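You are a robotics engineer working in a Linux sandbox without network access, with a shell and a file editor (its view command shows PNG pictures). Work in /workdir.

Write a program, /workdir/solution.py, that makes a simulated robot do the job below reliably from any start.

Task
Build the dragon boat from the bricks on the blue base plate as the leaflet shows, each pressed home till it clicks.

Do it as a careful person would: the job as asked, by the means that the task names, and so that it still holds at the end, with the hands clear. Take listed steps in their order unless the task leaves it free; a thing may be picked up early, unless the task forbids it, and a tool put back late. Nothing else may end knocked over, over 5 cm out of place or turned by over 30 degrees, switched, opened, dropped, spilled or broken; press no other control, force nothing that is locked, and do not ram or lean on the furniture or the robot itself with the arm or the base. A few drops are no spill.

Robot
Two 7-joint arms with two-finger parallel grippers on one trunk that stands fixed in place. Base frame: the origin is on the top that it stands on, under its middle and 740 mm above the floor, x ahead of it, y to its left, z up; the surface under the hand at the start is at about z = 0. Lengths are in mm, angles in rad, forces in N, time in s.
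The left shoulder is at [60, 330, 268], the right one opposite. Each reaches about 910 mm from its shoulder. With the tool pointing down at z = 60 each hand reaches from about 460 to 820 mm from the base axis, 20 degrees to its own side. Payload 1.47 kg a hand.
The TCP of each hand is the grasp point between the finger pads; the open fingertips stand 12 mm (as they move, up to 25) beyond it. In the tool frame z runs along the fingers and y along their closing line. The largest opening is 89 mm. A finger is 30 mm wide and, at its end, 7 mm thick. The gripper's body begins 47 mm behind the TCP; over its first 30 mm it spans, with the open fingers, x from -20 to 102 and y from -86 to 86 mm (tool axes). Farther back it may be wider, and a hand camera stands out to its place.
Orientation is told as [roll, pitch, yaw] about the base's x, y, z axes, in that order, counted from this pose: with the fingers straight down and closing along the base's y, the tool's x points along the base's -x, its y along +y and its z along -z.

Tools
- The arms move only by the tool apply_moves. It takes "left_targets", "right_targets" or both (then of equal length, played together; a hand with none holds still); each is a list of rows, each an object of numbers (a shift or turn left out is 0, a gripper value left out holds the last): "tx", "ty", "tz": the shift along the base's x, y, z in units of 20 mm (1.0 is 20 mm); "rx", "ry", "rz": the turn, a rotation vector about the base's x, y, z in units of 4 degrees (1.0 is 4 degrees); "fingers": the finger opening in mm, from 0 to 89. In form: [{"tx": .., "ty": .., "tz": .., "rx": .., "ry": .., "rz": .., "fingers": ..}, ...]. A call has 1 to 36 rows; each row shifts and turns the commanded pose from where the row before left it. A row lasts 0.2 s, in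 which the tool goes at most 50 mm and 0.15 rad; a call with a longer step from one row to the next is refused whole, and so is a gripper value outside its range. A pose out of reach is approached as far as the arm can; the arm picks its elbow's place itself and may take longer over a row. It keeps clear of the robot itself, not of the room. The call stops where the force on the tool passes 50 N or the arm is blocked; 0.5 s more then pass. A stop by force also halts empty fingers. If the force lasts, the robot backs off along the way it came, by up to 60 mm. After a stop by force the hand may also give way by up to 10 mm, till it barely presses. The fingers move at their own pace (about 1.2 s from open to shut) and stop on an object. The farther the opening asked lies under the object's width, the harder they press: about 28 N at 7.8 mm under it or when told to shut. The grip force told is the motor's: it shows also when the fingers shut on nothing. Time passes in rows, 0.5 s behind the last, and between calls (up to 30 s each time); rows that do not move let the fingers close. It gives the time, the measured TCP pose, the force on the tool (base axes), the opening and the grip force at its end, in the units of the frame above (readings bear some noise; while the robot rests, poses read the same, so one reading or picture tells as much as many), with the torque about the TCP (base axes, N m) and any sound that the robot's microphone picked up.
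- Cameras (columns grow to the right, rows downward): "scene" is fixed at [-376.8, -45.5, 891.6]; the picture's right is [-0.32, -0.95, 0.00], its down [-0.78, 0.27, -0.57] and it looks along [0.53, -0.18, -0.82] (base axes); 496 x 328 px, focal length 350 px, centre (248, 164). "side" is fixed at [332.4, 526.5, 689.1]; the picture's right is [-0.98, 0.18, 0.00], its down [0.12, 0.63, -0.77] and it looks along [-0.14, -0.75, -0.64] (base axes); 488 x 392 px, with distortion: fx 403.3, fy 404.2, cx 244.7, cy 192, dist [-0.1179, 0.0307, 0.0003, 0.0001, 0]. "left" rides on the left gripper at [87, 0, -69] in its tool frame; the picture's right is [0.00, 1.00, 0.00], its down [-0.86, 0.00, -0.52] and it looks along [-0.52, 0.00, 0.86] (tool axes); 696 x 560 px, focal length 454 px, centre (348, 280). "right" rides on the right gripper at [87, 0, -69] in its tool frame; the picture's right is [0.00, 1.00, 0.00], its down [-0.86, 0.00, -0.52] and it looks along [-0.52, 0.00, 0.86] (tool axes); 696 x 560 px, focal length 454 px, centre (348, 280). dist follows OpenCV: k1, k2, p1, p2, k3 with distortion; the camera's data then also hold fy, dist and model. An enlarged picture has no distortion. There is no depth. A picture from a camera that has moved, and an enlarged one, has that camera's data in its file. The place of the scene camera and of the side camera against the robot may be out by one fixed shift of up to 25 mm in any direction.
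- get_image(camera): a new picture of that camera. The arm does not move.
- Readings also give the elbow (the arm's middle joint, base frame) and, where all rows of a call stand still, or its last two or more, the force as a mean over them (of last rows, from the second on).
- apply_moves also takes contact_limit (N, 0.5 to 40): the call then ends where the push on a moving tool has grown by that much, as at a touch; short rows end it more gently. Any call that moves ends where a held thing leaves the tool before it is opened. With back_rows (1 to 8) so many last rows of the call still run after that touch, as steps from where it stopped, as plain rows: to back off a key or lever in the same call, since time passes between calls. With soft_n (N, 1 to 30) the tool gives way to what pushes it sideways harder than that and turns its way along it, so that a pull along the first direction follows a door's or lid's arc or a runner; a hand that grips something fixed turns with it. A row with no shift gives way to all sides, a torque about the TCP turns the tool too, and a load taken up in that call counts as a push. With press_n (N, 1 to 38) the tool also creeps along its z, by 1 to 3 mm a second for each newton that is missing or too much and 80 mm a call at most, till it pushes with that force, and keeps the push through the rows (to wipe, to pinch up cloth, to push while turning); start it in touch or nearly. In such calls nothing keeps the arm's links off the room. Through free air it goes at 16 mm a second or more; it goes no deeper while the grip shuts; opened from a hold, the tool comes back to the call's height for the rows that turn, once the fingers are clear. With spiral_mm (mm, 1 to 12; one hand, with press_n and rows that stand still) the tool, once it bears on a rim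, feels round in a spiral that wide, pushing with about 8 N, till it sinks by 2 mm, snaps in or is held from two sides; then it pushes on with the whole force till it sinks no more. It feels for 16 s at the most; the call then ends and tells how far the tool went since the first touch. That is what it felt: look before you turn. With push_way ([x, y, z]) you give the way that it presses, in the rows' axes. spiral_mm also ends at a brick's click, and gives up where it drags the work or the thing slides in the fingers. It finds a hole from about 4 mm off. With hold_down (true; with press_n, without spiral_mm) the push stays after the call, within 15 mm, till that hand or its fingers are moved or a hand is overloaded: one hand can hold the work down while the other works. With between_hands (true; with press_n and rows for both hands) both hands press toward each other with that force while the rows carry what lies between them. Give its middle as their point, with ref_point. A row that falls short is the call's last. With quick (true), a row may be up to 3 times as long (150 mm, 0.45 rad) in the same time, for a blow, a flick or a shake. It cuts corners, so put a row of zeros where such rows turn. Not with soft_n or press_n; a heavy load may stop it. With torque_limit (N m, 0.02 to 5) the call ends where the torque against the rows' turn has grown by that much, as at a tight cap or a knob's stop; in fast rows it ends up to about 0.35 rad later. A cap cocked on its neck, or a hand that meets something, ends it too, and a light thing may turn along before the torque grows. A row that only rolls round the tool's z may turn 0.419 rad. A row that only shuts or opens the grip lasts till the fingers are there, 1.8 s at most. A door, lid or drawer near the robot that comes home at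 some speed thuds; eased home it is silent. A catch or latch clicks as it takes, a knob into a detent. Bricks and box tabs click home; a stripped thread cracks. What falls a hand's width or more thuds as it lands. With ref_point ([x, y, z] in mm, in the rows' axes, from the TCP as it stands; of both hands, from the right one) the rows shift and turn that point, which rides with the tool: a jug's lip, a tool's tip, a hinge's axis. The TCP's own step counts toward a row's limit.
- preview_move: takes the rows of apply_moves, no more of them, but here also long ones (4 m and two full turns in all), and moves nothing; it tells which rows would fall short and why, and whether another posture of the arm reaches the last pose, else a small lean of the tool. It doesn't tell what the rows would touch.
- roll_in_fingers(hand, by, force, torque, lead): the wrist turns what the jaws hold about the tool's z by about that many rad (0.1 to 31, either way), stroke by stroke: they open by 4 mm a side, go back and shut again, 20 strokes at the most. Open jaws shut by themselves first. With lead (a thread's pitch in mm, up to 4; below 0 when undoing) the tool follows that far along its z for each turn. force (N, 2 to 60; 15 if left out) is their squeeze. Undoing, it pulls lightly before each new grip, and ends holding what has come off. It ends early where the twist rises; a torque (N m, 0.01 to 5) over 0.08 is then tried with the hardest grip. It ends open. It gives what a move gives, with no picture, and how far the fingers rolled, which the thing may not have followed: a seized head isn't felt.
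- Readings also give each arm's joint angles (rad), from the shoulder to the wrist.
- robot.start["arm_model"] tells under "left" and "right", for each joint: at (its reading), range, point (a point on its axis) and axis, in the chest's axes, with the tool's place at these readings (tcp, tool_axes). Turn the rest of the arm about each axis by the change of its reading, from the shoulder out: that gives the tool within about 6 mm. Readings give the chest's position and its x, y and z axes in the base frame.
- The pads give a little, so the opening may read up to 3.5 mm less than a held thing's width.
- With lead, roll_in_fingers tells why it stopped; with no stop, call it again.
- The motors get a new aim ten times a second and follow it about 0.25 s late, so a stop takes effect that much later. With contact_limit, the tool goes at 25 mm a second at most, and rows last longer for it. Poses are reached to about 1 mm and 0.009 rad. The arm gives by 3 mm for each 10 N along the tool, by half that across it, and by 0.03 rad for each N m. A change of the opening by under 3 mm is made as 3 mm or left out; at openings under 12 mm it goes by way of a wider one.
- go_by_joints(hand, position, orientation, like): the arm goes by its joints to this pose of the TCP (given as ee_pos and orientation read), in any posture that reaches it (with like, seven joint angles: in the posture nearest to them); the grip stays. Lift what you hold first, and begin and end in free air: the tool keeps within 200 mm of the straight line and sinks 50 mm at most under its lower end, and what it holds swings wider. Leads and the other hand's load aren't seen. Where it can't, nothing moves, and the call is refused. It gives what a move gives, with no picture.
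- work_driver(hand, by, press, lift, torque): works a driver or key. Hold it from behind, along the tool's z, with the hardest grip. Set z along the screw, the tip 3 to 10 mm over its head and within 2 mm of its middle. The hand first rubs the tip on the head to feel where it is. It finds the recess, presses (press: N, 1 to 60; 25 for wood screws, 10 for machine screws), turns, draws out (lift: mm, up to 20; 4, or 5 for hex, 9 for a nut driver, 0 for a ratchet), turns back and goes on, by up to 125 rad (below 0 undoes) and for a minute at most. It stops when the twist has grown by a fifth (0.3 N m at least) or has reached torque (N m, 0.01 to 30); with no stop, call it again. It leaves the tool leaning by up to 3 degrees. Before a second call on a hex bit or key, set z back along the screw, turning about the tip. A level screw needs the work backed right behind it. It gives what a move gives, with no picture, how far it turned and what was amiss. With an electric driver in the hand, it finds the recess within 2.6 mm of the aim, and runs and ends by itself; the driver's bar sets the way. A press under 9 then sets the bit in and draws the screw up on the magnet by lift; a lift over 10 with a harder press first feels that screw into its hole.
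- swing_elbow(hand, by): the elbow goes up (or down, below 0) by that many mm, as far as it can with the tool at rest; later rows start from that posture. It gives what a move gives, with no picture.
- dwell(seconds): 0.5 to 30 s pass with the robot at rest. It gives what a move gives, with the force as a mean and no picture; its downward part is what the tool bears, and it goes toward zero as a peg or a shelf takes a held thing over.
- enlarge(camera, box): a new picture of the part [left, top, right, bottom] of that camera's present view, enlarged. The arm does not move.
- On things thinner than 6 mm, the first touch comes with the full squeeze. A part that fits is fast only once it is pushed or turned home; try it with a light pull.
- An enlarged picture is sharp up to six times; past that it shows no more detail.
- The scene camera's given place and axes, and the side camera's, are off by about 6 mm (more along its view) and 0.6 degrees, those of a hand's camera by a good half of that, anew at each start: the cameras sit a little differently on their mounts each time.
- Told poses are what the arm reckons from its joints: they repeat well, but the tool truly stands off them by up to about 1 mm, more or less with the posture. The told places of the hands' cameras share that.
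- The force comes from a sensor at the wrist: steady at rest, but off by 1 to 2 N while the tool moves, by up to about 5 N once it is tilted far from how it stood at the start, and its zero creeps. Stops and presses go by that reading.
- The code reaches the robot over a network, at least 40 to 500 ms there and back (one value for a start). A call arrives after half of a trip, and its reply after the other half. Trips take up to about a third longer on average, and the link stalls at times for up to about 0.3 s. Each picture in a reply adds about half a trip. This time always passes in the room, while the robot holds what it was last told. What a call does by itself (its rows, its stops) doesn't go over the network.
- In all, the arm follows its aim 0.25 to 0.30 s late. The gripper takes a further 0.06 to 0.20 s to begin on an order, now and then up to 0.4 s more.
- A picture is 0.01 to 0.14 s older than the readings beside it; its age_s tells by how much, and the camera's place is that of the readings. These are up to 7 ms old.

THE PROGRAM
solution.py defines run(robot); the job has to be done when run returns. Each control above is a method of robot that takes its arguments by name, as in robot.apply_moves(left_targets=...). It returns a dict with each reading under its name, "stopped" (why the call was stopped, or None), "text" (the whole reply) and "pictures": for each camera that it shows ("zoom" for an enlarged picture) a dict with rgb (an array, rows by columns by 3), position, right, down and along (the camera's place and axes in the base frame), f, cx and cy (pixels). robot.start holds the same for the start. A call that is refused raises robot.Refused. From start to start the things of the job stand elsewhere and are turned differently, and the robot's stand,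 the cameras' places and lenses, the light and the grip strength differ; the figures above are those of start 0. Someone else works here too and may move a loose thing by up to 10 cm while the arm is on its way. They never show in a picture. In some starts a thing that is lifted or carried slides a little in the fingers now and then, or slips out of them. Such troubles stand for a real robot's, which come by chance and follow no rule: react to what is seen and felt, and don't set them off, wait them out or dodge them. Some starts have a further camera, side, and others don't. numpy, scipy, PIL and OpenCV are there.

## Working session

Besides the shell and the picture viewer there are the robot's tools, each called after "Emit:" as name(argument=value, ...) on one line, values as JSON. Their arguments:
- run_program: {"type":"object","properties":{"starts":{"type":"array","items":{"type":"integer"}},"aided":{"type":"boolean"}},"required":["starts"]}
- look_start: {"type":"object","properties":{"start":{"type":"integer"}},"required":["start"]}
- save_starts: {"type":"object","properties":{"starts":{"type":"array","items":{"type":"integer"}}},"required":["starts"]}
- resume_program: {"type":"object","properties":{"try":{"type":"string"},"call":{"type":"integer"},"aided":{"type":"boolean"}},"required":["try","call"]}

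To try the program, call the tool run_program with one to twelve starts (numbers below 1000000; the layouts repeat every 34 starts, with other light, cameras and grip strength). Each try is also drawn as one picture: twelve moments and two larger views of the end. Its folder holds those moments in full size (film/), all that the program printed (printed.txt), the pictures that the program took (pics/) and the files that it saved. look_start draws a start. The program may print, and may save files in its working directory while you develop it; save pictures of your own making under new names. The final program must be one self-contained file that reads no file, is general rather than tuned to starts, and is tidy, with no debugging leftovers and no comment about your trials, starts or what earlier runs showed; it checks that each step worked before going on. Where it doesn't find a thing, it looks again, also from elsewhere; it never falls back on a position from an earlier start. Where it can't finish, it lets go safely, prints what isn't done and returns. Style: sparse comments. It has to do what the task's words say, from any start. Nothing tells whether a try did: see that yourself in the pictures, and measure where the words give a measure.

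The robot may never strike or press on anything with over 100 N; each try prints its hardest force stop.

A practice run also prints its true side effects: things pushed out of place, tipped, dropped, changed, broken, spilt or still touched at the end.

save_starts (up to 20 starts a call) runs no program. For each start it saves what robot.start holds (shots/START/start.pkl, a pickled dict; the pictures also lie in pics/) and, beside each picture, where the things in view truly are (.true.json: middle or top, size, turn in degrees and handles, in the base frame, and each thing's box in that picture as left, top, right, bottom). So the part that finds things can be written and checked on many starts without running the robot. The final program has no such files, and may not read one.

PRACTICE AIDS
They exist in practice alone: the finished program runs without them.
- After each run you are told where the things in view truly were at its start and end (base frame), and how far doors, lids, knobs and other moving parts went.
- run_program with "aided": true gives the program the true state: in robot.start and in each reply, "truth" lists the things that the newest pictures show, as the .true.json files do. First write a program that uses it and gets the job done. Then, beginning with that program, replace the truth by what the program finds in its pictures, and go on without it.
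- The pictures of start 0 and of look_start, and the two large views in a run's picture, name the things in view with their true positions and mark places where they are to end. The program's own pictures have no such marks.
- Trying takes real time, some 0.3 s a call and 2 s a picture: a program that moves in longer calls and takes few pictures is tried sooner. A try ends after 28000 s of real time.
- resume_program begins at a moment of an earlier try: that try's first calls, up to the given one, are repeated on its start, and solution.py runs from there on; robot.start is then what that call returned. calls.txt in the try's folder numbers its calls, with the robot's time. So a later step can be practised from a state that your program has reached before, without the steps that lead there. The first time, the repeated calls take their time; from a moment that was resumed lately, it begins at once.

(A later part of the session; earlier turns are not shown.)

```bash
cd /workdir && cat src/c_view.py src/d_chain.py src/e_room.py src/f_mount.py
```

```text
def tip_reach(opening):
    """How far the fingertips stand beyond the TCP."""
    return np.sqrt(55.0 ** 2 - (opening / 2 - 9) ** 2) - 30.0


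def finger_solids(opening):
    """Boxes in the tool frame that cover what the fingers hide from the hand's camera."""
    inner, tip = opening / 2, tip_reach(opening)
    boxes = [((-16, inner, -60), (16, inner + 8, tip + 0.5)), ((-16, inner + 5, -60), (16, inner + 15, tip - 13)),
             ((-16, inner + 5, -60), (16, inner + 40, tip - 34))]
    mirrored = [((lo[0], -hi[1], lo[2]), (hi[0], -lo[1], hi[2])) for lo, hi in boxes]
    return [box_planes(lo, hi) for lo, hi in boxes + mirrored]


class View:
    """A picture with its camera's pose and the hand that took it."""

    def __init__(self, picture, camera, tool, opening):
        self.rgb, self.camera, self.tool, self.opening = picture["rgb"], camera, tool, opening
        self.f, self.centre = picture["f"], np.array([picture["cx"], picture["cy"]]) - 0.5
        self.size = np.array(self.rgb.shape[1::-1])
        self.eye = camera[:3, 3]
        self._tones = {}

    def tones(self, blur):
        if blur not in self._tones:
            self._tones[blur] = cv2.GaussianBlur(self.rgb.astype(np.float32), (0, 0), blur)
        return self._tones[blur]

    def local(self, points):
        return (points - self.eye) @ self.camera[:3, :3]

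    def project(self, points):
        local = self.local(np.asarray(points, float))
        return local[..., :2] / np.maximum(local[..., 2:], 1e-3) * self.f + self.centre

    def scale(self, point):
        """Pixels for each millimetre at a point."""
        return self.f / max(self.local(point)[2], 1.0)

    def on_level(self, pixels, z):
        flat_rays = (np.asarray(pixels, float) - self.centre) / self.f
        rays = flat_rays @ self.camera[:3, :2].T + self.camera[:3, 2]
        return self.eye + rays * (z - self.eye[2]) / np.minimum(rays[..., 2:], -1e-3)

    def shows(self, points, border=4):
        """Which points are inside the picture and not behind a finger."""
        pixels = self.project(points)
        seen = ((pixels > border) & (pixels < self.size - 1 - border)).all(1) & (self.local(points)[:, 2] > 20)
        back = inverse(self.tool)
        for planes in finger_solids(self.opening):
            seen &= ~ray_hits(planes, carry(back, points), carry(back, self.eye), 0.3)
        return seen


def sample(image, pixels):
    pixels = np.ascontiguousarray(pixels, np.float32)
    return cv2.remap(image, pixels, None, cv2.INTER_LINEAR, borderMode=cv2.BORDER_REPLICATE)


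LUMA = np.array([0.35, 0.45, 0.2], np.float32)


def visible_edges(view, parts, frame, others=(), near=None):
    """Edge samples of parts [(shape, pose in frame)] that the view shows: point, tangent, bright side."""
    placed = [(shape, frame @ at) for shape, at in parts]
    found = []
    for index, (shape, at) in enumerate(placed):
        rows = shape.samples @ at[:3, :3].T
        points = rows[:, 0] + at[:3, 3]
        sight = unit(view.eye - points)
        facing = np.einsum("nkj,nj->nk", rows[:, 2:4], sight)
        ring = norm(rows[:, 4]) > 0
        smooth = ((rows[:, 2] * rows[:, 3]).sum(1) > 0.95) & ~ring
        keep = np.where(smooth, facing.prod(1) < 0, facing.max(1) > 0.2) & view.shows(points)
        if near is not None:
            keep &= norm(points - near[0]) < near[1]
        points, rows = points[keep], rows[keep]
        for k, (other, where) in enumerate(placed + list(others)):
            back = inverse(where)
            seen = ~other.hides(carry(back, points), carry(back, view.eye), -0.45 if k == index else 0.5)
            points, rows = points[seen], rows[seen]
        found.append(np.stack([points, rows[:, 1], rows[:, 4]], 1))
    return np.concatenate(found)


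def edge_normals(view, edges):
    """Pixels of the samples, and picture normals that point to the bright side where it is known."""
    pixels = view.project(edges[:, 0])
    along = unit(view.project(edges[:, 0] + 0.05 * edges[:, 1]) - pixels)
    normals = along[:, ::-1] * [1, -1]
    bright = ((view.project(edges[:, 0] + 0.05 * edges[:, 2]) - pixels) * normals).sum(1)
    return pixels, normals * np.where(bright < 0, -1, 1)[:, None], norm(edges[:, 2]) > 0


def edge_strength(view, pixels, normals, ring, blur, one_level=False):
    """Step in tone across each sample; pixels and normals are (samples, trials, 2)."""
    tones, reach = view.tones(blur), max(0.8, blur)
    ahead, behind = sample(tones, pixels + normals * reach), sample(tones, pixels - normals * reach)
    level = (ahead + behind) @ LUMA / 2 + 25
    step = np.where(ring[:, None], (ahead - behind) @ LUMA, np.sqrt((ahead - behind) ** 2 @ LUMA))
    return step / (level.mean(1, keepdims=True) if one_level else level)


def sweep(view, parts, frame, moves, others=(), near=None, blur_mm=0.5):
    """The best of frame @ move over all moves, with its edge score."""
    edges = visible_edges(view, parts, frame, others, near)
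    if len(edges) < 12:
        return frame, -1.0
    edges = edges[::len(edges) // 500 + 1]
    _, normals, ring = edge_normals(view, edges)
    blur = round(float(np.clip(blur_mm * view.scale(edges[:, 0].mean(0)), 0.7, 5)), 1)
    local = carry(inverse(frame), edges[:, 0])
    scores = []
    for first in range(0, len(moves), 1000):
        trials = frame @ moves[first:first + 1000]
        pixels = view.project((trials[:, :3, :3] @ local.T + trials[:, :3, 3:]).transpose(2, 0, 1))
        strength = edge_strength(view, pixels, normals[:, None], ring, blur)
        scores.append(np.tanh(strength / 0.15).mean(0))
    scores = np.concatenate(scores)
    return frame @ moves[scores.argmax()], float(scores.max())


def moves_of(shifts=((0, 0, 0),), turns=((0, 0, 0),), about=(0, 0, 0)):
    """All pairs of a shift and a turn about a point, as poses."""
    shifts, axes = np.asarray(shifts, float), Rotation.from_rotvec(np.asarray(turns, float)).as_matrix()
    result = np.tile(np.eye(4), (len(shifts), len(axes), 1, 1))
    result[:, :, :3, :3] = axes
    result[:, :, :3, 3] = shifts[:, None] + about - axes @ np.asarray(about, float)
    return result.reshape(-1, 4, 4)


def find_edges(view, edges, reach):
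    """For each sample: picture normal, distance to the edge along it, and a weight."""
    pixels, normals, ring = edge_normals(view, edges)
    offsets = span(reach, 0.5)
    trials = pixels[:, None] + normals[:, None] * offsets[:, None]
    strength = edge_strength(view, trials, normals[:, None], ring, 0.7, one_level=True)
    peak = (strength[:, 1:-1] >= strength[:, :-2]) & (strength[:, 1:-1] > strength[:, 2:])
    best = (strength[:, 1:-1] * peak * np.exp(-0.8 * (offsets[1:-1] / reach) ** 2)).argmax(1)
    rows = np.arange(len(edges))
    before, top, after = (strength[rows, best + k] for k in range(3))
    between = (after - before) / np.maximum(4 * top - 2 * before - 2 * after, 1e-6)
    weight = np.clip((top - 0.015) / 0.08, 0, 1) * peak[rows, best]
    return normals, offsets[best + 1] + 0.5 * np.clip(between, -0.5, 0.5), weight


def pixel_rates(view, points, normals):
    """How fast each pixel moves along its normal as its point moves."""
    local = view.local(points)
    rates = np.c_[normals, -(normals * local[:, :2]).sum(1) / local[:, 2]] * (view.f / local[:, 2:])
    return rates @ view.camera[:3, :3].T


def refine(view, parts, frame, slack, others=(), near=None, prior=None, reaches=(1.2, 0.8, 0.6, 0.5, 0.5)):
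    """Fit frame to the picture's edges; slack is the trust in prior, along and about its own axes.

    Gives the frame, the share of edges that agree, and their number.
    """
    prior = frame if prior is None else prior
    stiffness = np.diag(1 / np.asarray(slack, float) ** 2)
    agree = np.zeros(0)
    for reach_mm in reaches:
        edges = visible_edges(view, parts, frame, others, near)
        if len(edges) < 12:
            return frame, 0.0, len(edges)
        reach = max(2.0, reach_mm * view.scale(edges[:, 0].mean(0)))
        normals, misses, weight = find_edges(view, edges, reach)
        rates = pixel_rates(view, edges[:, 0], normals)
        arms = edges[:, 0] - frame[:3, 3]
        jacobian = np.c_[rates @ prior[:3, :3], np.cross(arms, rates) @ prior[:3, :3]]
        drift = np.r_[frame[:3, 3] - prior[:3, 3], turn_of(frame @ inverse(prior))].reshape(2, 3) @ prior[:3, :3]
        step = np.zeros(6)
        for width in (0.6, 0.4, 0.3, 0.25):
            robust = weight / (1 + ((misses - jacobian @ step) / (width * reach)) ** 2) ** 2
            weighted = jacobian.T * robust
            step = np.linalg.solve(weighted @ jacobian + stiffness, weighted @ misses - stiffness @ drift.ravel())
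        frame = pose(frame[:3, 3] + prior[:3, :3] @ step[:3], turn(prior[:3, :3] @ step[3:]) @ frame[:3, :3])
        agree = (weight > 0.2) & (np.abs(misses - jacobian @ step) < max(0.8, 0.35 * reach))
    return frame, float(agree.mean()), len(agree)




class Chain:
    """The kinematics of one arm, for many postures at once."""

    def __init__(self, model, chest):
        self.at = np.array(model["at"], float)
        self.low, self.high = np.array(model["range"], float).T
        self.points = carry(chest, model["point"])
        self.axes = unit(np.array(model["axis"], float) @ chest[:3, :3].T)
        self.tool = chest @ pose(model["tcp"], Rotation.from_matrix(np.array(model["tool_axes"]).T).as_matrix())
        self.shoulder = self.points[0]
        self.cross = np.array([np.cross(axis, np.eye(3)).T for axis in self.axes])

    def links(self, postures):
        """How each link has moved from where the model tells it: (postures, 7, 4, 4)."""
        angles = (postures - self.at)[..., None, None]
        axes = np.eye(3) + np.sin(angles) * self.cross + (1 - np.cos(angles)) * (self.cross @ self.cross)
        result = np.tile(np.eye(4), (len(postures), 7, 1, 1))
        result[..., :3, :3] = axes
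        result[..., :3, 3] = self.points - (axes @ self.points[..., None])[..., 0]
        for joint in range(1, 7):
            result[:, joint] = result[:, joint - 1] @ result[:, joint]
        return result

    def tools(self, postures):
        return self.links(postures)[:, 6] @ self.tool

    def solve(self, goals, seeds, rounds=22):
        """Postures near the seeds that bring the tool to the goals, and which of them do."""
        postures = np.array(seeds, float)
        free = self.high - self.low > 6
        for left in range(rounds, -1, -1):
            links = self.links(postures)
            tools = links[:, 6] @ self.tool
            spins = Rotation.from_matrix(goals[:, :3, :3] @ tools[:, :3, :3].transpose(0, 2, 1)).as_rotvec()
            errors = np.c_[(goals - tools)[:, :3, 3] / 300, spins]
            if not left or norm(errors).max() < 1e-3:
                break
            axes = (links[..., :3, :3] @ self.axes[..., None])[..., 0]
            points = (links[..., :3, :3] @ self.points[..., None])[..., 0] + links[..., :3, 3]
            rates = np.concatenate([np.cross(axes, tools[:, None, :3, 3] - points) / 300, axes], 2)
            pull = np.linalg.solve(rates.transpose(0, 2, 1) @ rates + 2e-3 * np.eye(6), errors[..., None])
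            steps = (rates @ pull)[..., 0]
            postures += steps / np.maximum(1, np.abs(steps).max(1, keepdims=True) / 0.5)
            postures = np.where(free, postures, postures.clip(self.low + 0.05, self.high - 0.05))
        inside = ((postures > self.low + 0.04) & (postures < self.high - 0.04)).all(1)
        return postures, (norm(errors) < 4e-3) & inside

    def reach(self, goals, twists=(0, -0.6, 0.6)):
        """For each goal and each twist of the elbow: a posture, and whether it gets there."""
        goals = np.repeat(goals, len(twists), 0)
        wrists = goals[:, :3, 3] - 250 * goals[:, :3, 2] - self.shoulder
        bend = np.clip((700 - norm(wrists)) / 500, 0, 1)
        seeds = np.zeros((len(goals), 7))
        seeds[:, 2] = np.resize(twists, len(goals))
        seeds[:, 0] = np.arctan2(wrists[:, 1], wrists[:, 0]) * self.axes[0, 2] - seeds[:, 2]
        seeds[:, 1], seeds[:, 3], seeds[:, 5] = 0.9 - 1.2 * bend, 1.1 + 1.6 * bend, 1.1
        between = self.tools(seeds)[:, :3, :3].transpose(0, 2, 1) @ goals[:, :3, :3]
        seeds[:, 6] = np.arctan2(between[:, 1, 0], between[:, 0, 0]) * np.sign(self.axes[6] @ self.tool[:3, 2])
        postures, _ = self.solve(goals, seeds)
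        postures[:, ::2] = wrap(postures[:, ::2])
        postures, good = self.solve(goals, postures, 0)
        return postures.reshape(-1, len(twists), 7), good.reshape(-1, len(twists))


def block(frame, low, high, radius=0.0):
    """An obstacle: a box whose outline is grown by radius round its z."""
    low, high = np.array(low, float), np.array(high, float)
    return frame @ pose((low + high) / 2), (high - low) / 2, radius


def rod(start, end, radius, cap=0.7):
    along = unit(np.subtract(end, start))
    side = unit(np.cross(along, X if abs(along[0]) < 0.9 else Y))
    frame = pose(start, np.c_[side, np.cross(along, side), along])
    return block(frame, -Z * radius * cap, Z * (norm(np.subtract(end, start)) + radius * cap), radius)


def part_blocks(shape, at, exact=False):
    """A brick as obstacles: one hull, or its body and each stud."""
    half, radius = (np.zeros(2), shape.half[0]) if shape.form == "round" else (shape.half, 0.0)
    blocks = [block(at, np.r_[-half, 0], np.r_[half, shape.tall + (0 if exact else STUD_TALL)], radius)]
    return blocks + [block(at, stud - Z * STUD_TALL, stud, STUD_R) for stud in shape.studs if exact]


def gaps(spheres, blocks, most=60.0):
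    """For each set of spheres (sets, spheres, 4): the gap to the nearest obstacle."""
    flat_spheres = spheres.reshape(-1, 4).astype(np.float32)
    result = np.full(len(flat_spheres), most, np.float32)
    lows, highs = (flat_spheres[:, :3].T + sign * (flat_spheres[:, 3] + most) for sign in (-1, 1))
    for frame, half, radius in blocks:
        extent = np.abs(frame[:3, :3]) @ (half + [radius, radius, 0])
        near = (lows < (frame[:3, 3] + extent)[:, None]) & (highs > (frame[:3, 3] - extent)[:, None])
        near = np.flatnonzero(near[0] & near[1] & near[2])
        if len(near):
            out = np.abs((flat_spheres[near, :3] - frame[:3, 3]) @ frame[:3, :3]) - half
            across = norm(out[:, :2].clip(0)) + out[:, :2].max(1).clip(None, 0) - radius
            gap = np.hypot(across.clip(0), out[:, 2].clip(0)) + np.maximum(across, out[:, 2]).clip(None, 0)
            result[near] = np.minimum(result[near], gap - flat_spheres[near, 3])
    return result.reshape(spheres.shape[:2]).min(1)


def beads(start, end, radius):
    """Spheres (x, y, z, radius) that fill a rod."""
    count = int(np.ceil(norm(np.subtract(end, start)) / radius * 1.2)) + 1
    return np.linspace(np.r_[start, radius], np.r_[end, radius], count)


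def link_rods(chain):
    """The arm's links as rods: the link, both ends and the radius."""
    shoulder, _, upper, elbow, wrist, _, flange = chain.points
    axes = chain.axes
    forearm = axes[4] * np.sign(axes[4] @ (wrist - elbow))
    knee = wrist - forearm * (forearm @ (wrist - elbow))
    crown = flange - chain.tool[:3, 2] * 97
    middle = shoulder + 0.55 * (upper - shoulder)
    return [
        (1, shoulder, shoulder + 85 * axes[1], 50),
        (1, shoulder + 85 * axes[1], middle + 75 * axes[1], 50),
        (2, middle, upper, 48),
        (2, elbow, elbow - 60 * axes[3], 52),
        (3, elbow - 60 * axes[3], knee + 70 * forearm - 45 * axes[3], 48),
        (4, knee + 90 * forearm, wrist - 110 * forearm, 48),
        (4, wrist - 110 * forearm, wrist + 35 * axes[5], 48),
        (5, wrist - 25 * axes[5], crown, 46),
        (5, crown, flange, 43),
    ]


def hand_spheres(opening):
    """Spheres round the fingers, the gripper's body and the camera, in the tool frame."""
    inner, tip = opening / 2, tip_reach(opening)
    fingers = [(x, inner + 3.3, tip - z, 4.2) for x in (-11.8, -4, 4, 11.8) for z in (4.2, 11)]
    fingers += [(x, inner + 6, tip - z, 8.5) for x in (-7.5, 7.5) for z in (21, 32)]
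    half = np.r_[fingers, beads((0, inner + 12, tip - 46), (0, 40 + 0.68 * inner, tip - 70), 16),
                 [(0, 32, -68, 23), (12, 20, -88, 32), (-8, 20, -88, 32), (0, 16, -122, 40)]]
    extras = [(0, 0, -68, 23), (92, 0, -78, 23), (-42, 0, -100, 24)]
    return np.r_[half, half * [1, -1, 1, 1], extras, beads((72, 0, -98), (45, 0, -118), 12)]


def carry_spheres(frames, spheres):
    """Spheres moved by frames (sets, 1 or spheres, 4, 4)."""
    middles = (frames[..., :3, :3] @ spheres[:, :3, None])[..., 0] + frames[..., :3, 3]
    return np.concatenate([middles, np.broadcast_to(spheres[:, 3:], middles.shape[:2] + (1,))], 2)


HOME = np.eye(4)
MAST = [block(HOME, (0, 0, 0), (0, 0, 45), 51), block(HOME, (0, 0, 0), (0, 0, 80), 42),
        block(HOME, (-115, -34, 75), (78, 34, 118)), rod((0, 0, 105), (-135, -28, 700), 25, 0),
        block(HOME, (-215, -120, 640), (-45, 80, 900))]
TABLE = block(HOME, (-2000, -2000, -200), (2000, 2000, 0))


OWN_MARGIN, OTHER_MARGIN = 30.0, 55.0


def stand_blocks(shoulder, margin=0.0):
    """An arm's column with its foot and plug."""
    foot = flat(*shoulder[:2])
    return [block(foot, (0, 0, 0), (0, 0, 300 + margin), 52 + margin), block(foot, (0, 0, 0), (0, 0, 12), 65),
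            block(foot, (-92, -32, 0), (0, 32, 55))]
def finger_edges(opening):
    """Samples of the fingers' outline in the tool frame: point, tangent, bright side."""
    tip, inner = tip_reach(opening), opening / 2
    rows = []
    for side in (1, -1):
        rows += [((16, side * (inner + 6.7), tip - z), Z, side * Y) for z in np.linspace(4, 11, 8)]
        rows += [((16, side * (inner + y), tip - 3.0), Y, Z) for y in np.linspace(3.2, 6, 8)]
        rows += [((x, side * inner, tip - 1.5), X, -side * Y) for x in np.linspace(-10, 10, 8)]
        rows += [((-14.75, side * inner, tip - z), Z, -side * Y) for z in np.linspace(5, 22, 8)]
    return np.array(rows, float)


def fit_mount(shots, mount):
    """The camera's pose in the tool frame, from pictures of the fingers, and how well it fits."""
    def views_from(camera):
        return [View(picture, camera, np.eye(4), opening) for picture, opening in shots]

    outlines = [finger_edges(opening) for _, opening in shots]
    shifts = grid(span(9, 0.6), span(9, 0.6), span(9, 1.5)) @ mount[:3, :3].T
    scores = 0
    for view, edges in zip(views_from(mount), outlines):
        _, normals, ring = edge_normals(view, edges)
        pixels = view.project(edges[:, :1] - shifts)
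        scores = scores + np.tanh(edge_strength(view, pixels, normals[:, None], ring, 2.0) / 0.5).mean(0)
    fitted = shifted(mount, shifts[scores.argmax()])
    stiffness = np.diag(1 / np.array([6, 6, 6, 0.002, 0.002, 0.002]) ** 2)
    for reach in (6, 4, 3, 2, 2):
        jacobian, misses, weight = [], [], []
        for view, edges in zip(views_from(fitted), outlines):
            normals, miss, trust = find_edges(view, edges, reach)
            rates = pixel_rates(view, edges[:, 0], normals)
            jacobian.append(-np.c_[rates, np.cross(edges[:, 0] - view.eye, rates)])
            misses.append(miss)
            weight.append(trust)
        jacobian, misses, weight = map(np.concatenate, (jacobian, misses, weight))
        weighted = jacobian.T * weight / (1 + (2 * misses / reach) ** 2)
        drift = np.r_[fitted[:3, 3] - mount[:3, 3], turn_of(fitted @ inverse(mount))]
        step = np.linalg.solve(weighted @ jacobian + stiffness, weighted @ misses - stiffness @ drift)
        fitted = pose(fitted[:3, 3] + step[:3], turn(step[3:]) @ fitted[:3, :3])
    return fitted, float(((weight > 0.3) & (np.abs(misses) < 1.2)).mean())


def camera_of(picture):
    axes = np.c_[picture["right"], picture["down"], picture["along"]]
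    return pose(picture["position"], Rotation.from_matrix(axes).as_matrix())
```

```bash
cd /workdir && cat src/g_arm.py src/h_model.py src/k_scene.py src/l_search.py
```

```text
SWING = np.array([12, 12, 8, 10, 4, 4, 2])


class Arm:
    """One arm with its gripper and camera; readings are shared by both arms."""

    def __init__(self, robot, side, readings):
        self.robot, self.side, self.readings = robot, side, readings
        chest = pose(readings["chest position"], np.array(readings["chest axes"]).T)
        self.chain = Chain(readings["arm_model"][side], chest)
        self.rods = link_rods(self.chain)
        strings = [beads(*ends) for _, *ends in self.rods]
        self.spheres = np.concatenate(strings)
        self.riders = np.repeat([link for link, *_ in self.rods], [len(string) for string in strings])
        self.rest = np.array([0.2 * np.sign(self.chain.shoulder[1] * self.chain.axes[0, 2]), -0.2, 0, 0.9, 0, 2.0, 0])
        self.aim = self.tool
        self.blank = readings["pictures"][side]
        self.mount = self.told_mount = inverse(self.tool) @ camera_of(self.blank)
        self.load = self.held = None
        self.clicked = False

    def read(self, name):
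        return np.array(self.readings[f"{self.side}_{name}"], float)

    @property
    def tool(self):
        return pose(self.read("ee_pos"), Rotation.from_euler("xyz", self.read("orientation")).as_matrix() @ DOWN)

    @property
    def opening(self):
        return float(self.read("opening"))

    @property
    def joints(self):
        return self.read("joint angles")

    def call(self, name, **arguments):
        reply = getattr(self.robot, name)(**arguments)
        self.readings.update({key: value for key, value in reply.items() if key != "pictures"})
        self.clicked |= any(line.startswith("heard") and "click" in line for line in reply["text"].split("\n"))
        return reply

    def play(self, rows, **options):
        reply = self.call("apply_moves", **{f"{self.side}_targets": rows}, **options)
        if reply["stopped"] or "press_n" in options:
            self.aim = self.tool
        return reply

    def move(self, *goals, step=25.0, **options):
        """Go straight through poses of the tool; tells whether nothing stopped it."""
        rows = []
        for goal in goals:
            shift, spin = goal[:3, 3] - self.aim[:3, 3], turn_of(goal @ inverse(self.aim))
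            count = int(max(1, np.ceil(norm(shift) / step), np.ceil(norm(spin) / 0.12)))
            values = np.r_[shift / 20, np.degrees(spin) / 4] / count
            rows += [dict(zip(("tx", "ty", "tz", "rx", "ry", "rz"), values.tolist())) for _ in range(count)]
            self.aim = goal
        return not any(self.play(rows[first:first + 36], **options)["stopped"] for first in range(0, len(rows), 36))

    def shift(self, by, **options):
        return self.move(shifted(self.aim, by), **options)

    def grip(self, opening):
        self.play([{"fingers": float(np.clip(opening, 0, 89))}, {}])

    def press(self, force, rows=6):
        self.play([{} for _ in range(rows)], press_n=force, push_way=[0, 0, -1])

    def look(self, around=None):
        """A picture from the hand; with points given, enlarged to hold them."""
        if around is None:
            picture = self.call("get_image", camera=self.side)["pictures"][self.side]
        else:
            plain = self.view_from(self.tool)
            pixels = plain.project(around).clip(0, plain.size)
            half = np.minimum(np.maximum(np.ptp(pixels, axis=0), plain.size / 6), plain.size) / 2
            middle = np.clip((pixels.min(0) + pixels.max(0)) / 2, half, plain.size - half)
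            box = np.r_[middle - half, middle + half].astype(int).tolist()
            picture = self.call("enlarge", camera=self.side, box=box)["pictures"]["zoom"]
        tool = camera_of(picture) @ inverse(self.told_mount)
        return View(picture, tool @ self.mount, tool, self.opening)

    def view_from(self, tool, opening=None):
        """The geometry of a picture that would be taken at a pose of the tool."""
        return View(self.blank, tool @ self.mount, tool, self.opening if opening is None else opening)

    def calibrate(self):
        """Find how the camera truly sits, from the look of the fingers."""
        shots = []
        for opening in (45, 89):
            self.grip(opening)
            shots.append((self.call("get_image", camera=self.side)["pictures"][self.side], self.opening))
        fitted, agreement = fit_mount(shots, self.told_mount)
        if agreement > 0.7:
            self.mount = fitted
        return agreement > 0.7

    def blocks(self, posture):
        """The arm in a posture, as obstacles."""
        links = self.chain.links(posture[None])[0]
        tool = links[6] @ self.chain.tool
        rods = [rod(*carry(links[link], ends), radius + OTHER_MARGIN, 0.8) for link, *ends, radius in self.rods]
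        return rods + [block(tool, (-40, -60, -165), (90, 60, 30 + OTHER_MARGIN), 25 + OTHER_MARGIN)]

    def clearance(self, postures, blocks, opening, loaded=False):
        """For each posture: the gap from the arm to the obstacles and to itself."""
        links = self.chain.links(postures)
        hand = hand_spheres(opening)
        if loaded and self.load is not None:
            cells = self.load.cells + self.load.middle
            hand = np.r_[hand, np.c_[carry(self.held, cells), np.full(len(cells), 11.5)]]
        spheres = np.concatenate([carry_spheres(links[:, self.riders], self.spheres),
                                  carry_spheres(links[:, 6:] @ self.chain.tool, hand)], 1)
        riders = np.r_[self.riders, np.full(len(hand), 6)]
        upper, outer = spheres[:, riders < 3][:, :-4], spheres[:, riders > 4]
        outer = outer[:, outer[0, :, 3] > 20]
        own = norm(upper[:, :, None, :3] - outer[:, None, :, :3]) - upper[:, :, None, 3] - outer[:, None, :, 3]
        stand = gaps(spheres[:, riders > 5], stand_blocks(self.chain.shoulder, OWN_MARGIN))
        stand = np.minimum(stand, gaps(spheres[:, riders > 3], stand_blocks(self.chain.shoulder)))
        return np.minimum.reduce([gaps(spheres, blocks), stand, own.min((1, 2)) + 8])

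    def route(self, goal, blocks):
        """Postures through which the arm gets to the goal with room to spare, or None."""
        def room(postures):
            return self.clearance(postures, blocks + [TABLE], self.opening, loaded=True)

        def toward(first, last):
            """How far the arm gets on the line between two postures."""
            line = np.linspace(first, last, int(np.abs((last - first) * SWING).sum()) + 3)
            wanted = np.minimum(20, (least + 2 * norm((line[:, None] - ends) * SWING)).min(1))
            blocked = np.flatnonzero(room(line) < wanted)
            return (line[max(0, blocked[0] - 2)], False) if len(blocked) else (last, True)

        def grow(tree, target):
            nearest = min(tree, key=lambda path: norm((path[-1] - target) * SWING))
            reached, arrived = toward(nearest[-1], target)
            tree.append(nearest + [reached])
            return tree[-1], arrived

        ends = np.array([self.joints, goal])
        least = room(ends) - 2
        trees, random = [[[ends[0]]], [[ends[1]]]], np.random.default_rng(0)
        for count in range(600):
            near, far = trees[count % 2], trees[1 - count % 2]
            target = near[0][0]
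            if count:
                target = target + random.uniform(-0.5, 1) * (far[0][0] - target)
                target += random.normal(0, 1, 7) * [1, 1, 0.7, 1, 0.4, 0.8, 1.5] * min(1.0, 0.2 + count / 100)
            out, _ = grow(near, target.clip(self.chain.low + 0.05, self.chain.high - 0.05))
            back, arrived = grow(far, out[-1])
            if arrived:
                path, short = (out + back[::-1])[::1 - 2 * (count % 2)], [ends[0]]
                while path:
                    last = next((k for k in range(len(path) - 1, 0, -1) if toward(short[-1], path[k])[1]), 0)
                    short, path = short + [path[last]], path[last + 1:]
                return short[1:]
        return None

    def travel(self, goal, blocks):
        """Go by the joints to a posture."""
        route = self.route(goal, blocks)
        if route is None:
            raise Trouble("there is no free way for the arm")
        last = self.joints
        for via in route:
            pieces = int(np.abs(via - last)[:6].max() / 0.9) + 1
            for posture in np.linspace(last, via, pieces + 1)[1:]:
                tool = self.chain.tools(posture[None])[0]
                angles = Rotation.from_matrix(tool[:3, :3] @ DOWN).as_euler("xyz")
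                try:
                    reply = self.call("go_by_joints", hand=self.side, position=tool[:3, 3].tolist(),
                                      orientation=angles.tolist(), like=posture.tolist())
                except self.robot.Refused as refusal:
                    raise Trouble(f"the arm refused a move: {refusal}") from None
                self.aim = self.tool if reply["stopped"] else tool
                if reply["stopped"]:
                    raise Trouble(f"the arm was stopped on its way: {reply['stopped']}")
            last = via

    def approaches(self, tools, blocks, opening, back, twists=(0, -0.6, 0.6)):
        """For each pose of the tool: the cost of coming in along the fingers, and the posture to begin in."""
        postures, good = self.chain.reach(tools, twists)
        postures, good = postures.reshape(-1, 7), good.ravel()
        goals = np.repeat(tools, len(twists), 0)
        gap, margin = np.full(len(goals), 60.0), np.full(len(goals), 1.0)
        for distance in (0, 0.15 * back, 0.5 * back, back):
            live = np.flatnonzero(good)
            if not len(live):
                break
            postures[live], good[live] = self.chain.solve(goals[live] @ pose(-Z * distance), postures[live])
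            gap[live] = np.minimum(gap[live], self.clearance(postures[live], blocks, opening))
            limits = np.minimum(postures[live] - self.chain.low, self.chain.high - postures[live])
            margin[live] = np.minimum(margin[live], np.minimum(limits.min(1), postures[live, 3] - 0.45))
            good &= (gap > 0.3) & (margin > 0.05)
        cost = 3 * np.exp(-gap.clip(0) / 8) + 3 * np.exp(-margin.clip(0) / 0.12) + 0.4 * np.abs(postures[:, 2])
        cost = np.where(good, cost, np.inf).reshape(len(tools), -1)
        best = cost.argmin(1) + np.arange(len(tools)) * len(twists)
        return cost.min(1), postures[best]


# The leaflet's bricks in order: name, column and row of the middle, level, quarter turns.
LEAFLET = [
    ("red two-by-four", 3.5, 2.5, 0, 0), ("red two-by-four", 7.5, 2.5, 0, 0),
    ("red two-by-three", 1, 2.5, 1, 0), ("red two-by-three", 9, 2.5, 1, 0),
    ("yellow round", 5.5, 2.5, 1, 0),
    ("brown one-by-six", 3, 2.5, 1, 1), ("brown one-by-six", 7, 2.5, 1, 1),
    ("green slope", 0.5, 2.5, 2, 0),
    ("green two-by-two", 9.5, 2.5, 2, 0),
    ("green two-by-three", 10, 2.5, 3, 0),
    ("orange slope", 8.5, 2.5, 4, 2),
    ("white round", 10, 2, 4, 0), ("white round", 10, 3, 4, 0),
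]
LEANS = ((0,), (-0.2, 0.2), (-0.4, 0.4), (-0.6, 0.6), (-0.85, 0.85))
TIP_HALF = 16.0


class Grip:
    """A way to hold or press a brick: the tool's pose in the brick's frame, and what speaks against it."""

    def __init__(self, point, heading, lean, width, cost=0.0, by_stud=False):
        self.width, self.lean, self.by_stud, self.cost = width, lean, by_stud, cost + 6 * abs(lean)
        tips = np.add(point, Z * (TIP_HALF - 4) * np.sin(abs(lean)))
        self.tool = flat(*tips, heading) @ pose(axes=turn(Y * lean) @ DOWN) @ pose(-Z * tip_reach(width))


class Step:
    """One brick of the model: its place on the plate, and the studs that take it."""

    def __init__(self, name, column, row, level, quarters, built):
        self.name, self.shape = name, SHAPES[name]
        self.at = flat((column - 5.5) * PITCH, (row - 2.5) * PITCH, PLATE_TALL + level * TALL, quarters * np.pi / 2)
        back = inverse(self.at)
        studs = np.concatenate([carry(back @ at, shape.studs) for shape, at in built]) - Z * STUD_TALL
        self.support = studs[(np.abs(studs) < np.r_[self.shape.half, 1]).all(1)]
        self.bearing = self.support.mean(0)
        beside = [carry(back @ at, shape.cells) for shape, at in built] + [np.zeros((0, 3))]
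        offsets = (self.shape.cells[:, None] - np.concatenate(beside)).reshape(-1, 3)
        offsets = offsets[np.abs(norm(offsets) - PITCH) < 1]
        self.crowded, self.away = len(offsets) > 0, np.sign(offsets.sum(0).round())

    def grips(self, leans):
        """Ways to hold the brick while it is set down."""
        found = body_grips(self.shape, self.bearing, leans, 50, 7.0)
        if len(self.shape.cells) == 1 and 0 in leans:
            for heading in np.arange(8) * np.pi / 4:
                point = 11 * np.array([np.cos(heading), np.sin(heading), 0]) + Z * TALL
                found.append(Grip(point, heading, 0, 2 * STUD_R, 3.0, by_stud=True))
        return found

    def presses(self, leans):
        """Ways to press on the brick's studs with shut fingers."""
        return [Grip(self.bearing + Z * (TALL + STUD_TALL) + turn(Z * heading) @ X * offset, heading, lean, 0.0, abs(offset) / 9)
                for heading in np.arange(8) * np.pi / 4 for offset in (0, -9, 9) for lean in leans]


def body_grips(shape, middle, leans, widest, height):
    """Ways to hold a brick by two sides, near a point of it, with the fingertips at a height."""
    found = []
    for quarter in range(4):
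        across = quarter % 2
        length, width = shape.half[across], 2 * shape.half[1 - across]
        if width > widest or (across and shape.form == "slope"):
            continue
        along = turn(Z * quarter * np.pi / 2) @ X
        for offset in (0, -9.5, 9.5, -35, 35):
            place = middle @ along + offset
            if abs(place) < length + 2 and (abs(offset) < 10 or length > 40):
                cost = abs(offset) / 12 + 0.5 * (offset < -10) + 0.02 * (width - 16) - 0.01 * length
                found += [Grip(place * along + Z * height, quarter * np.pi / 2, lean, width, cost) for lean in leans]
    return found


def model_steps():
    built, steps = [(PLATE, HOME)], []
    for entry in LEAFLET:
        steps.append(Step(*entry, built))
        built.append((steps[-1].shape, steps[-1].at))
    return steps


def variants(shape, at):
    """The poses that a brick can't be told apart in."""
    count = 12 if len(shape.cells) == 1 else shape.symmetry
    return [at @ flat(0, 0, 0, k * 2 * np.pi / count) for k in range(count)]


def leaflet_blocks(leaflet, shoulders):
    """The leaflet on its stand, the wall behind it and the ends of the table."""
    along = carry(inverse(leaflet), shoulders)[:, 0]
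    page = leaflet @ PAGE
    return [block(page, (-214, -4, -8), (214, PAGE_SIZE[1] + 4, 5)), block(leaflet, (-214, -20, 0), (214, 100, 150)),
            block(leaflet, (-1500, 105, 0), (1500, 900, WALL_TALL)),
            block(leaflet, (-1500, -1500, 0), (min(-650, along.min() - 165), 900, WALL_TALL)),
            block(leaflet, (max(760, along.max() + 250), -1500, 0), (1500, 600, 400))]


WALL_TALL = 520.0
PAGE_SIZE = (420.0, 297.0)
PAGE = pose((0, -96.5, 2), turn(X * np.radians(62)))


class Brick:
    def __init__(self, name, at):
        self.name, self.shape, self.at = name, SHAPES[name], at


class Scene:
    """What is known of the table, and how the arms get about on it."""

    def __init__(self, robot):
        readings = dict(robot.start)
        self.arms = [Arm(robot, side, readings) for side in ("left", "right")]
        self.leaflet = self.plate = None
        self.built, self.loose = [(PLATE, HOME)], []

    def other(self, arm):
        return self.arms[arm is self.arms[0]]

    def fixtures(self, arm):
        blocks = MAST + stand_blocks(self.other(arm).chain.shoulder, OTHER_MARGIN)
        if self.leaflet is not None:
            blocks = blocks + leaflet_blocks(self.leaflet, [each.chain.shoulder for each in self.arms])
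        return blocks

    def blocks(self, arm, skip=None, level=None):
        """All obstacles for an arm while the other rests; bricks of the model at a level are drawn stud by stud."""
        other = self.other(arm)
        blocks = self.fixtures(arm) + other.blocks(other.rest)
        for brick in self.loose:
            blocks += part_blocks(brick.shape, brick.at) if brick is not skip else []
        for shape, at in self.built if self.plate is not None else []:
            blocks += part_blocks(shape, self.plate @ at, level is not None and abs(at[2, 3] - level) < 1)
        return blocks

    def rest(self, arm):
        if np.abs(arm.joints - arm.rest).max() > 0.15:
            other = self.other(arm)
            arm.travel(arm.rest, self.blocks(arm) + other.blocks(other.joints))

    def travel(self, arm, posture):
        self.rest(self.other(arm))
        arm.travel(posture, self.blocks(arm))


def settle(view, parts, frame, others=(), radius=2.5, slack=(5, 5, 5, 0.01, 0.01, 0.05), near=None):
    """Fit a frame that is known to a few millimetres: the frame, and the share of edges that agree."""
    shifts = grid(span(radius, 0.5), span(radius, 0.5), span(min(radius, 2), 1))
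    frame, _ = sweep(view, parts, frame, moves_of(shifts), others, near)
    return refine(view, parts, frame, slack, others, near, reaches=(1.2, 1.0, 0.8, 0.6, 0.5, 0.5))[:2]


class Searcher(Scene):
    def check_brick(self, arm, brick):
        view = arm.look(carry(brick.at, brick.shape.middle + 1.25 * (brick.shape.outline - brick.shape.middle)))
        at, agreement = settle(view, [(brick.shape, HOME)], brick.at, radius=3.5, slack=(9, 9, 1, 0.002, 0.002, 0.1))
        note("brick", vec(inverse(brick.at) @ at), agreement)
        brick.at = flat(*at[:3, 3], yaw_of(at))
        return True

    def check_model(self, arm):
        view = arm.look()
        others = []
        if arm.load is not None:
            others = [(arm.load, view.tool @ arm.held)]
        at, agreement = settle(view, self.built, self.plate, others, radius=5)
        note("model", vec(inverse(self.plate) @ at), agreement)
        self.plate = flat(*at[:3, 3], yaw_of(at))
        return True
```

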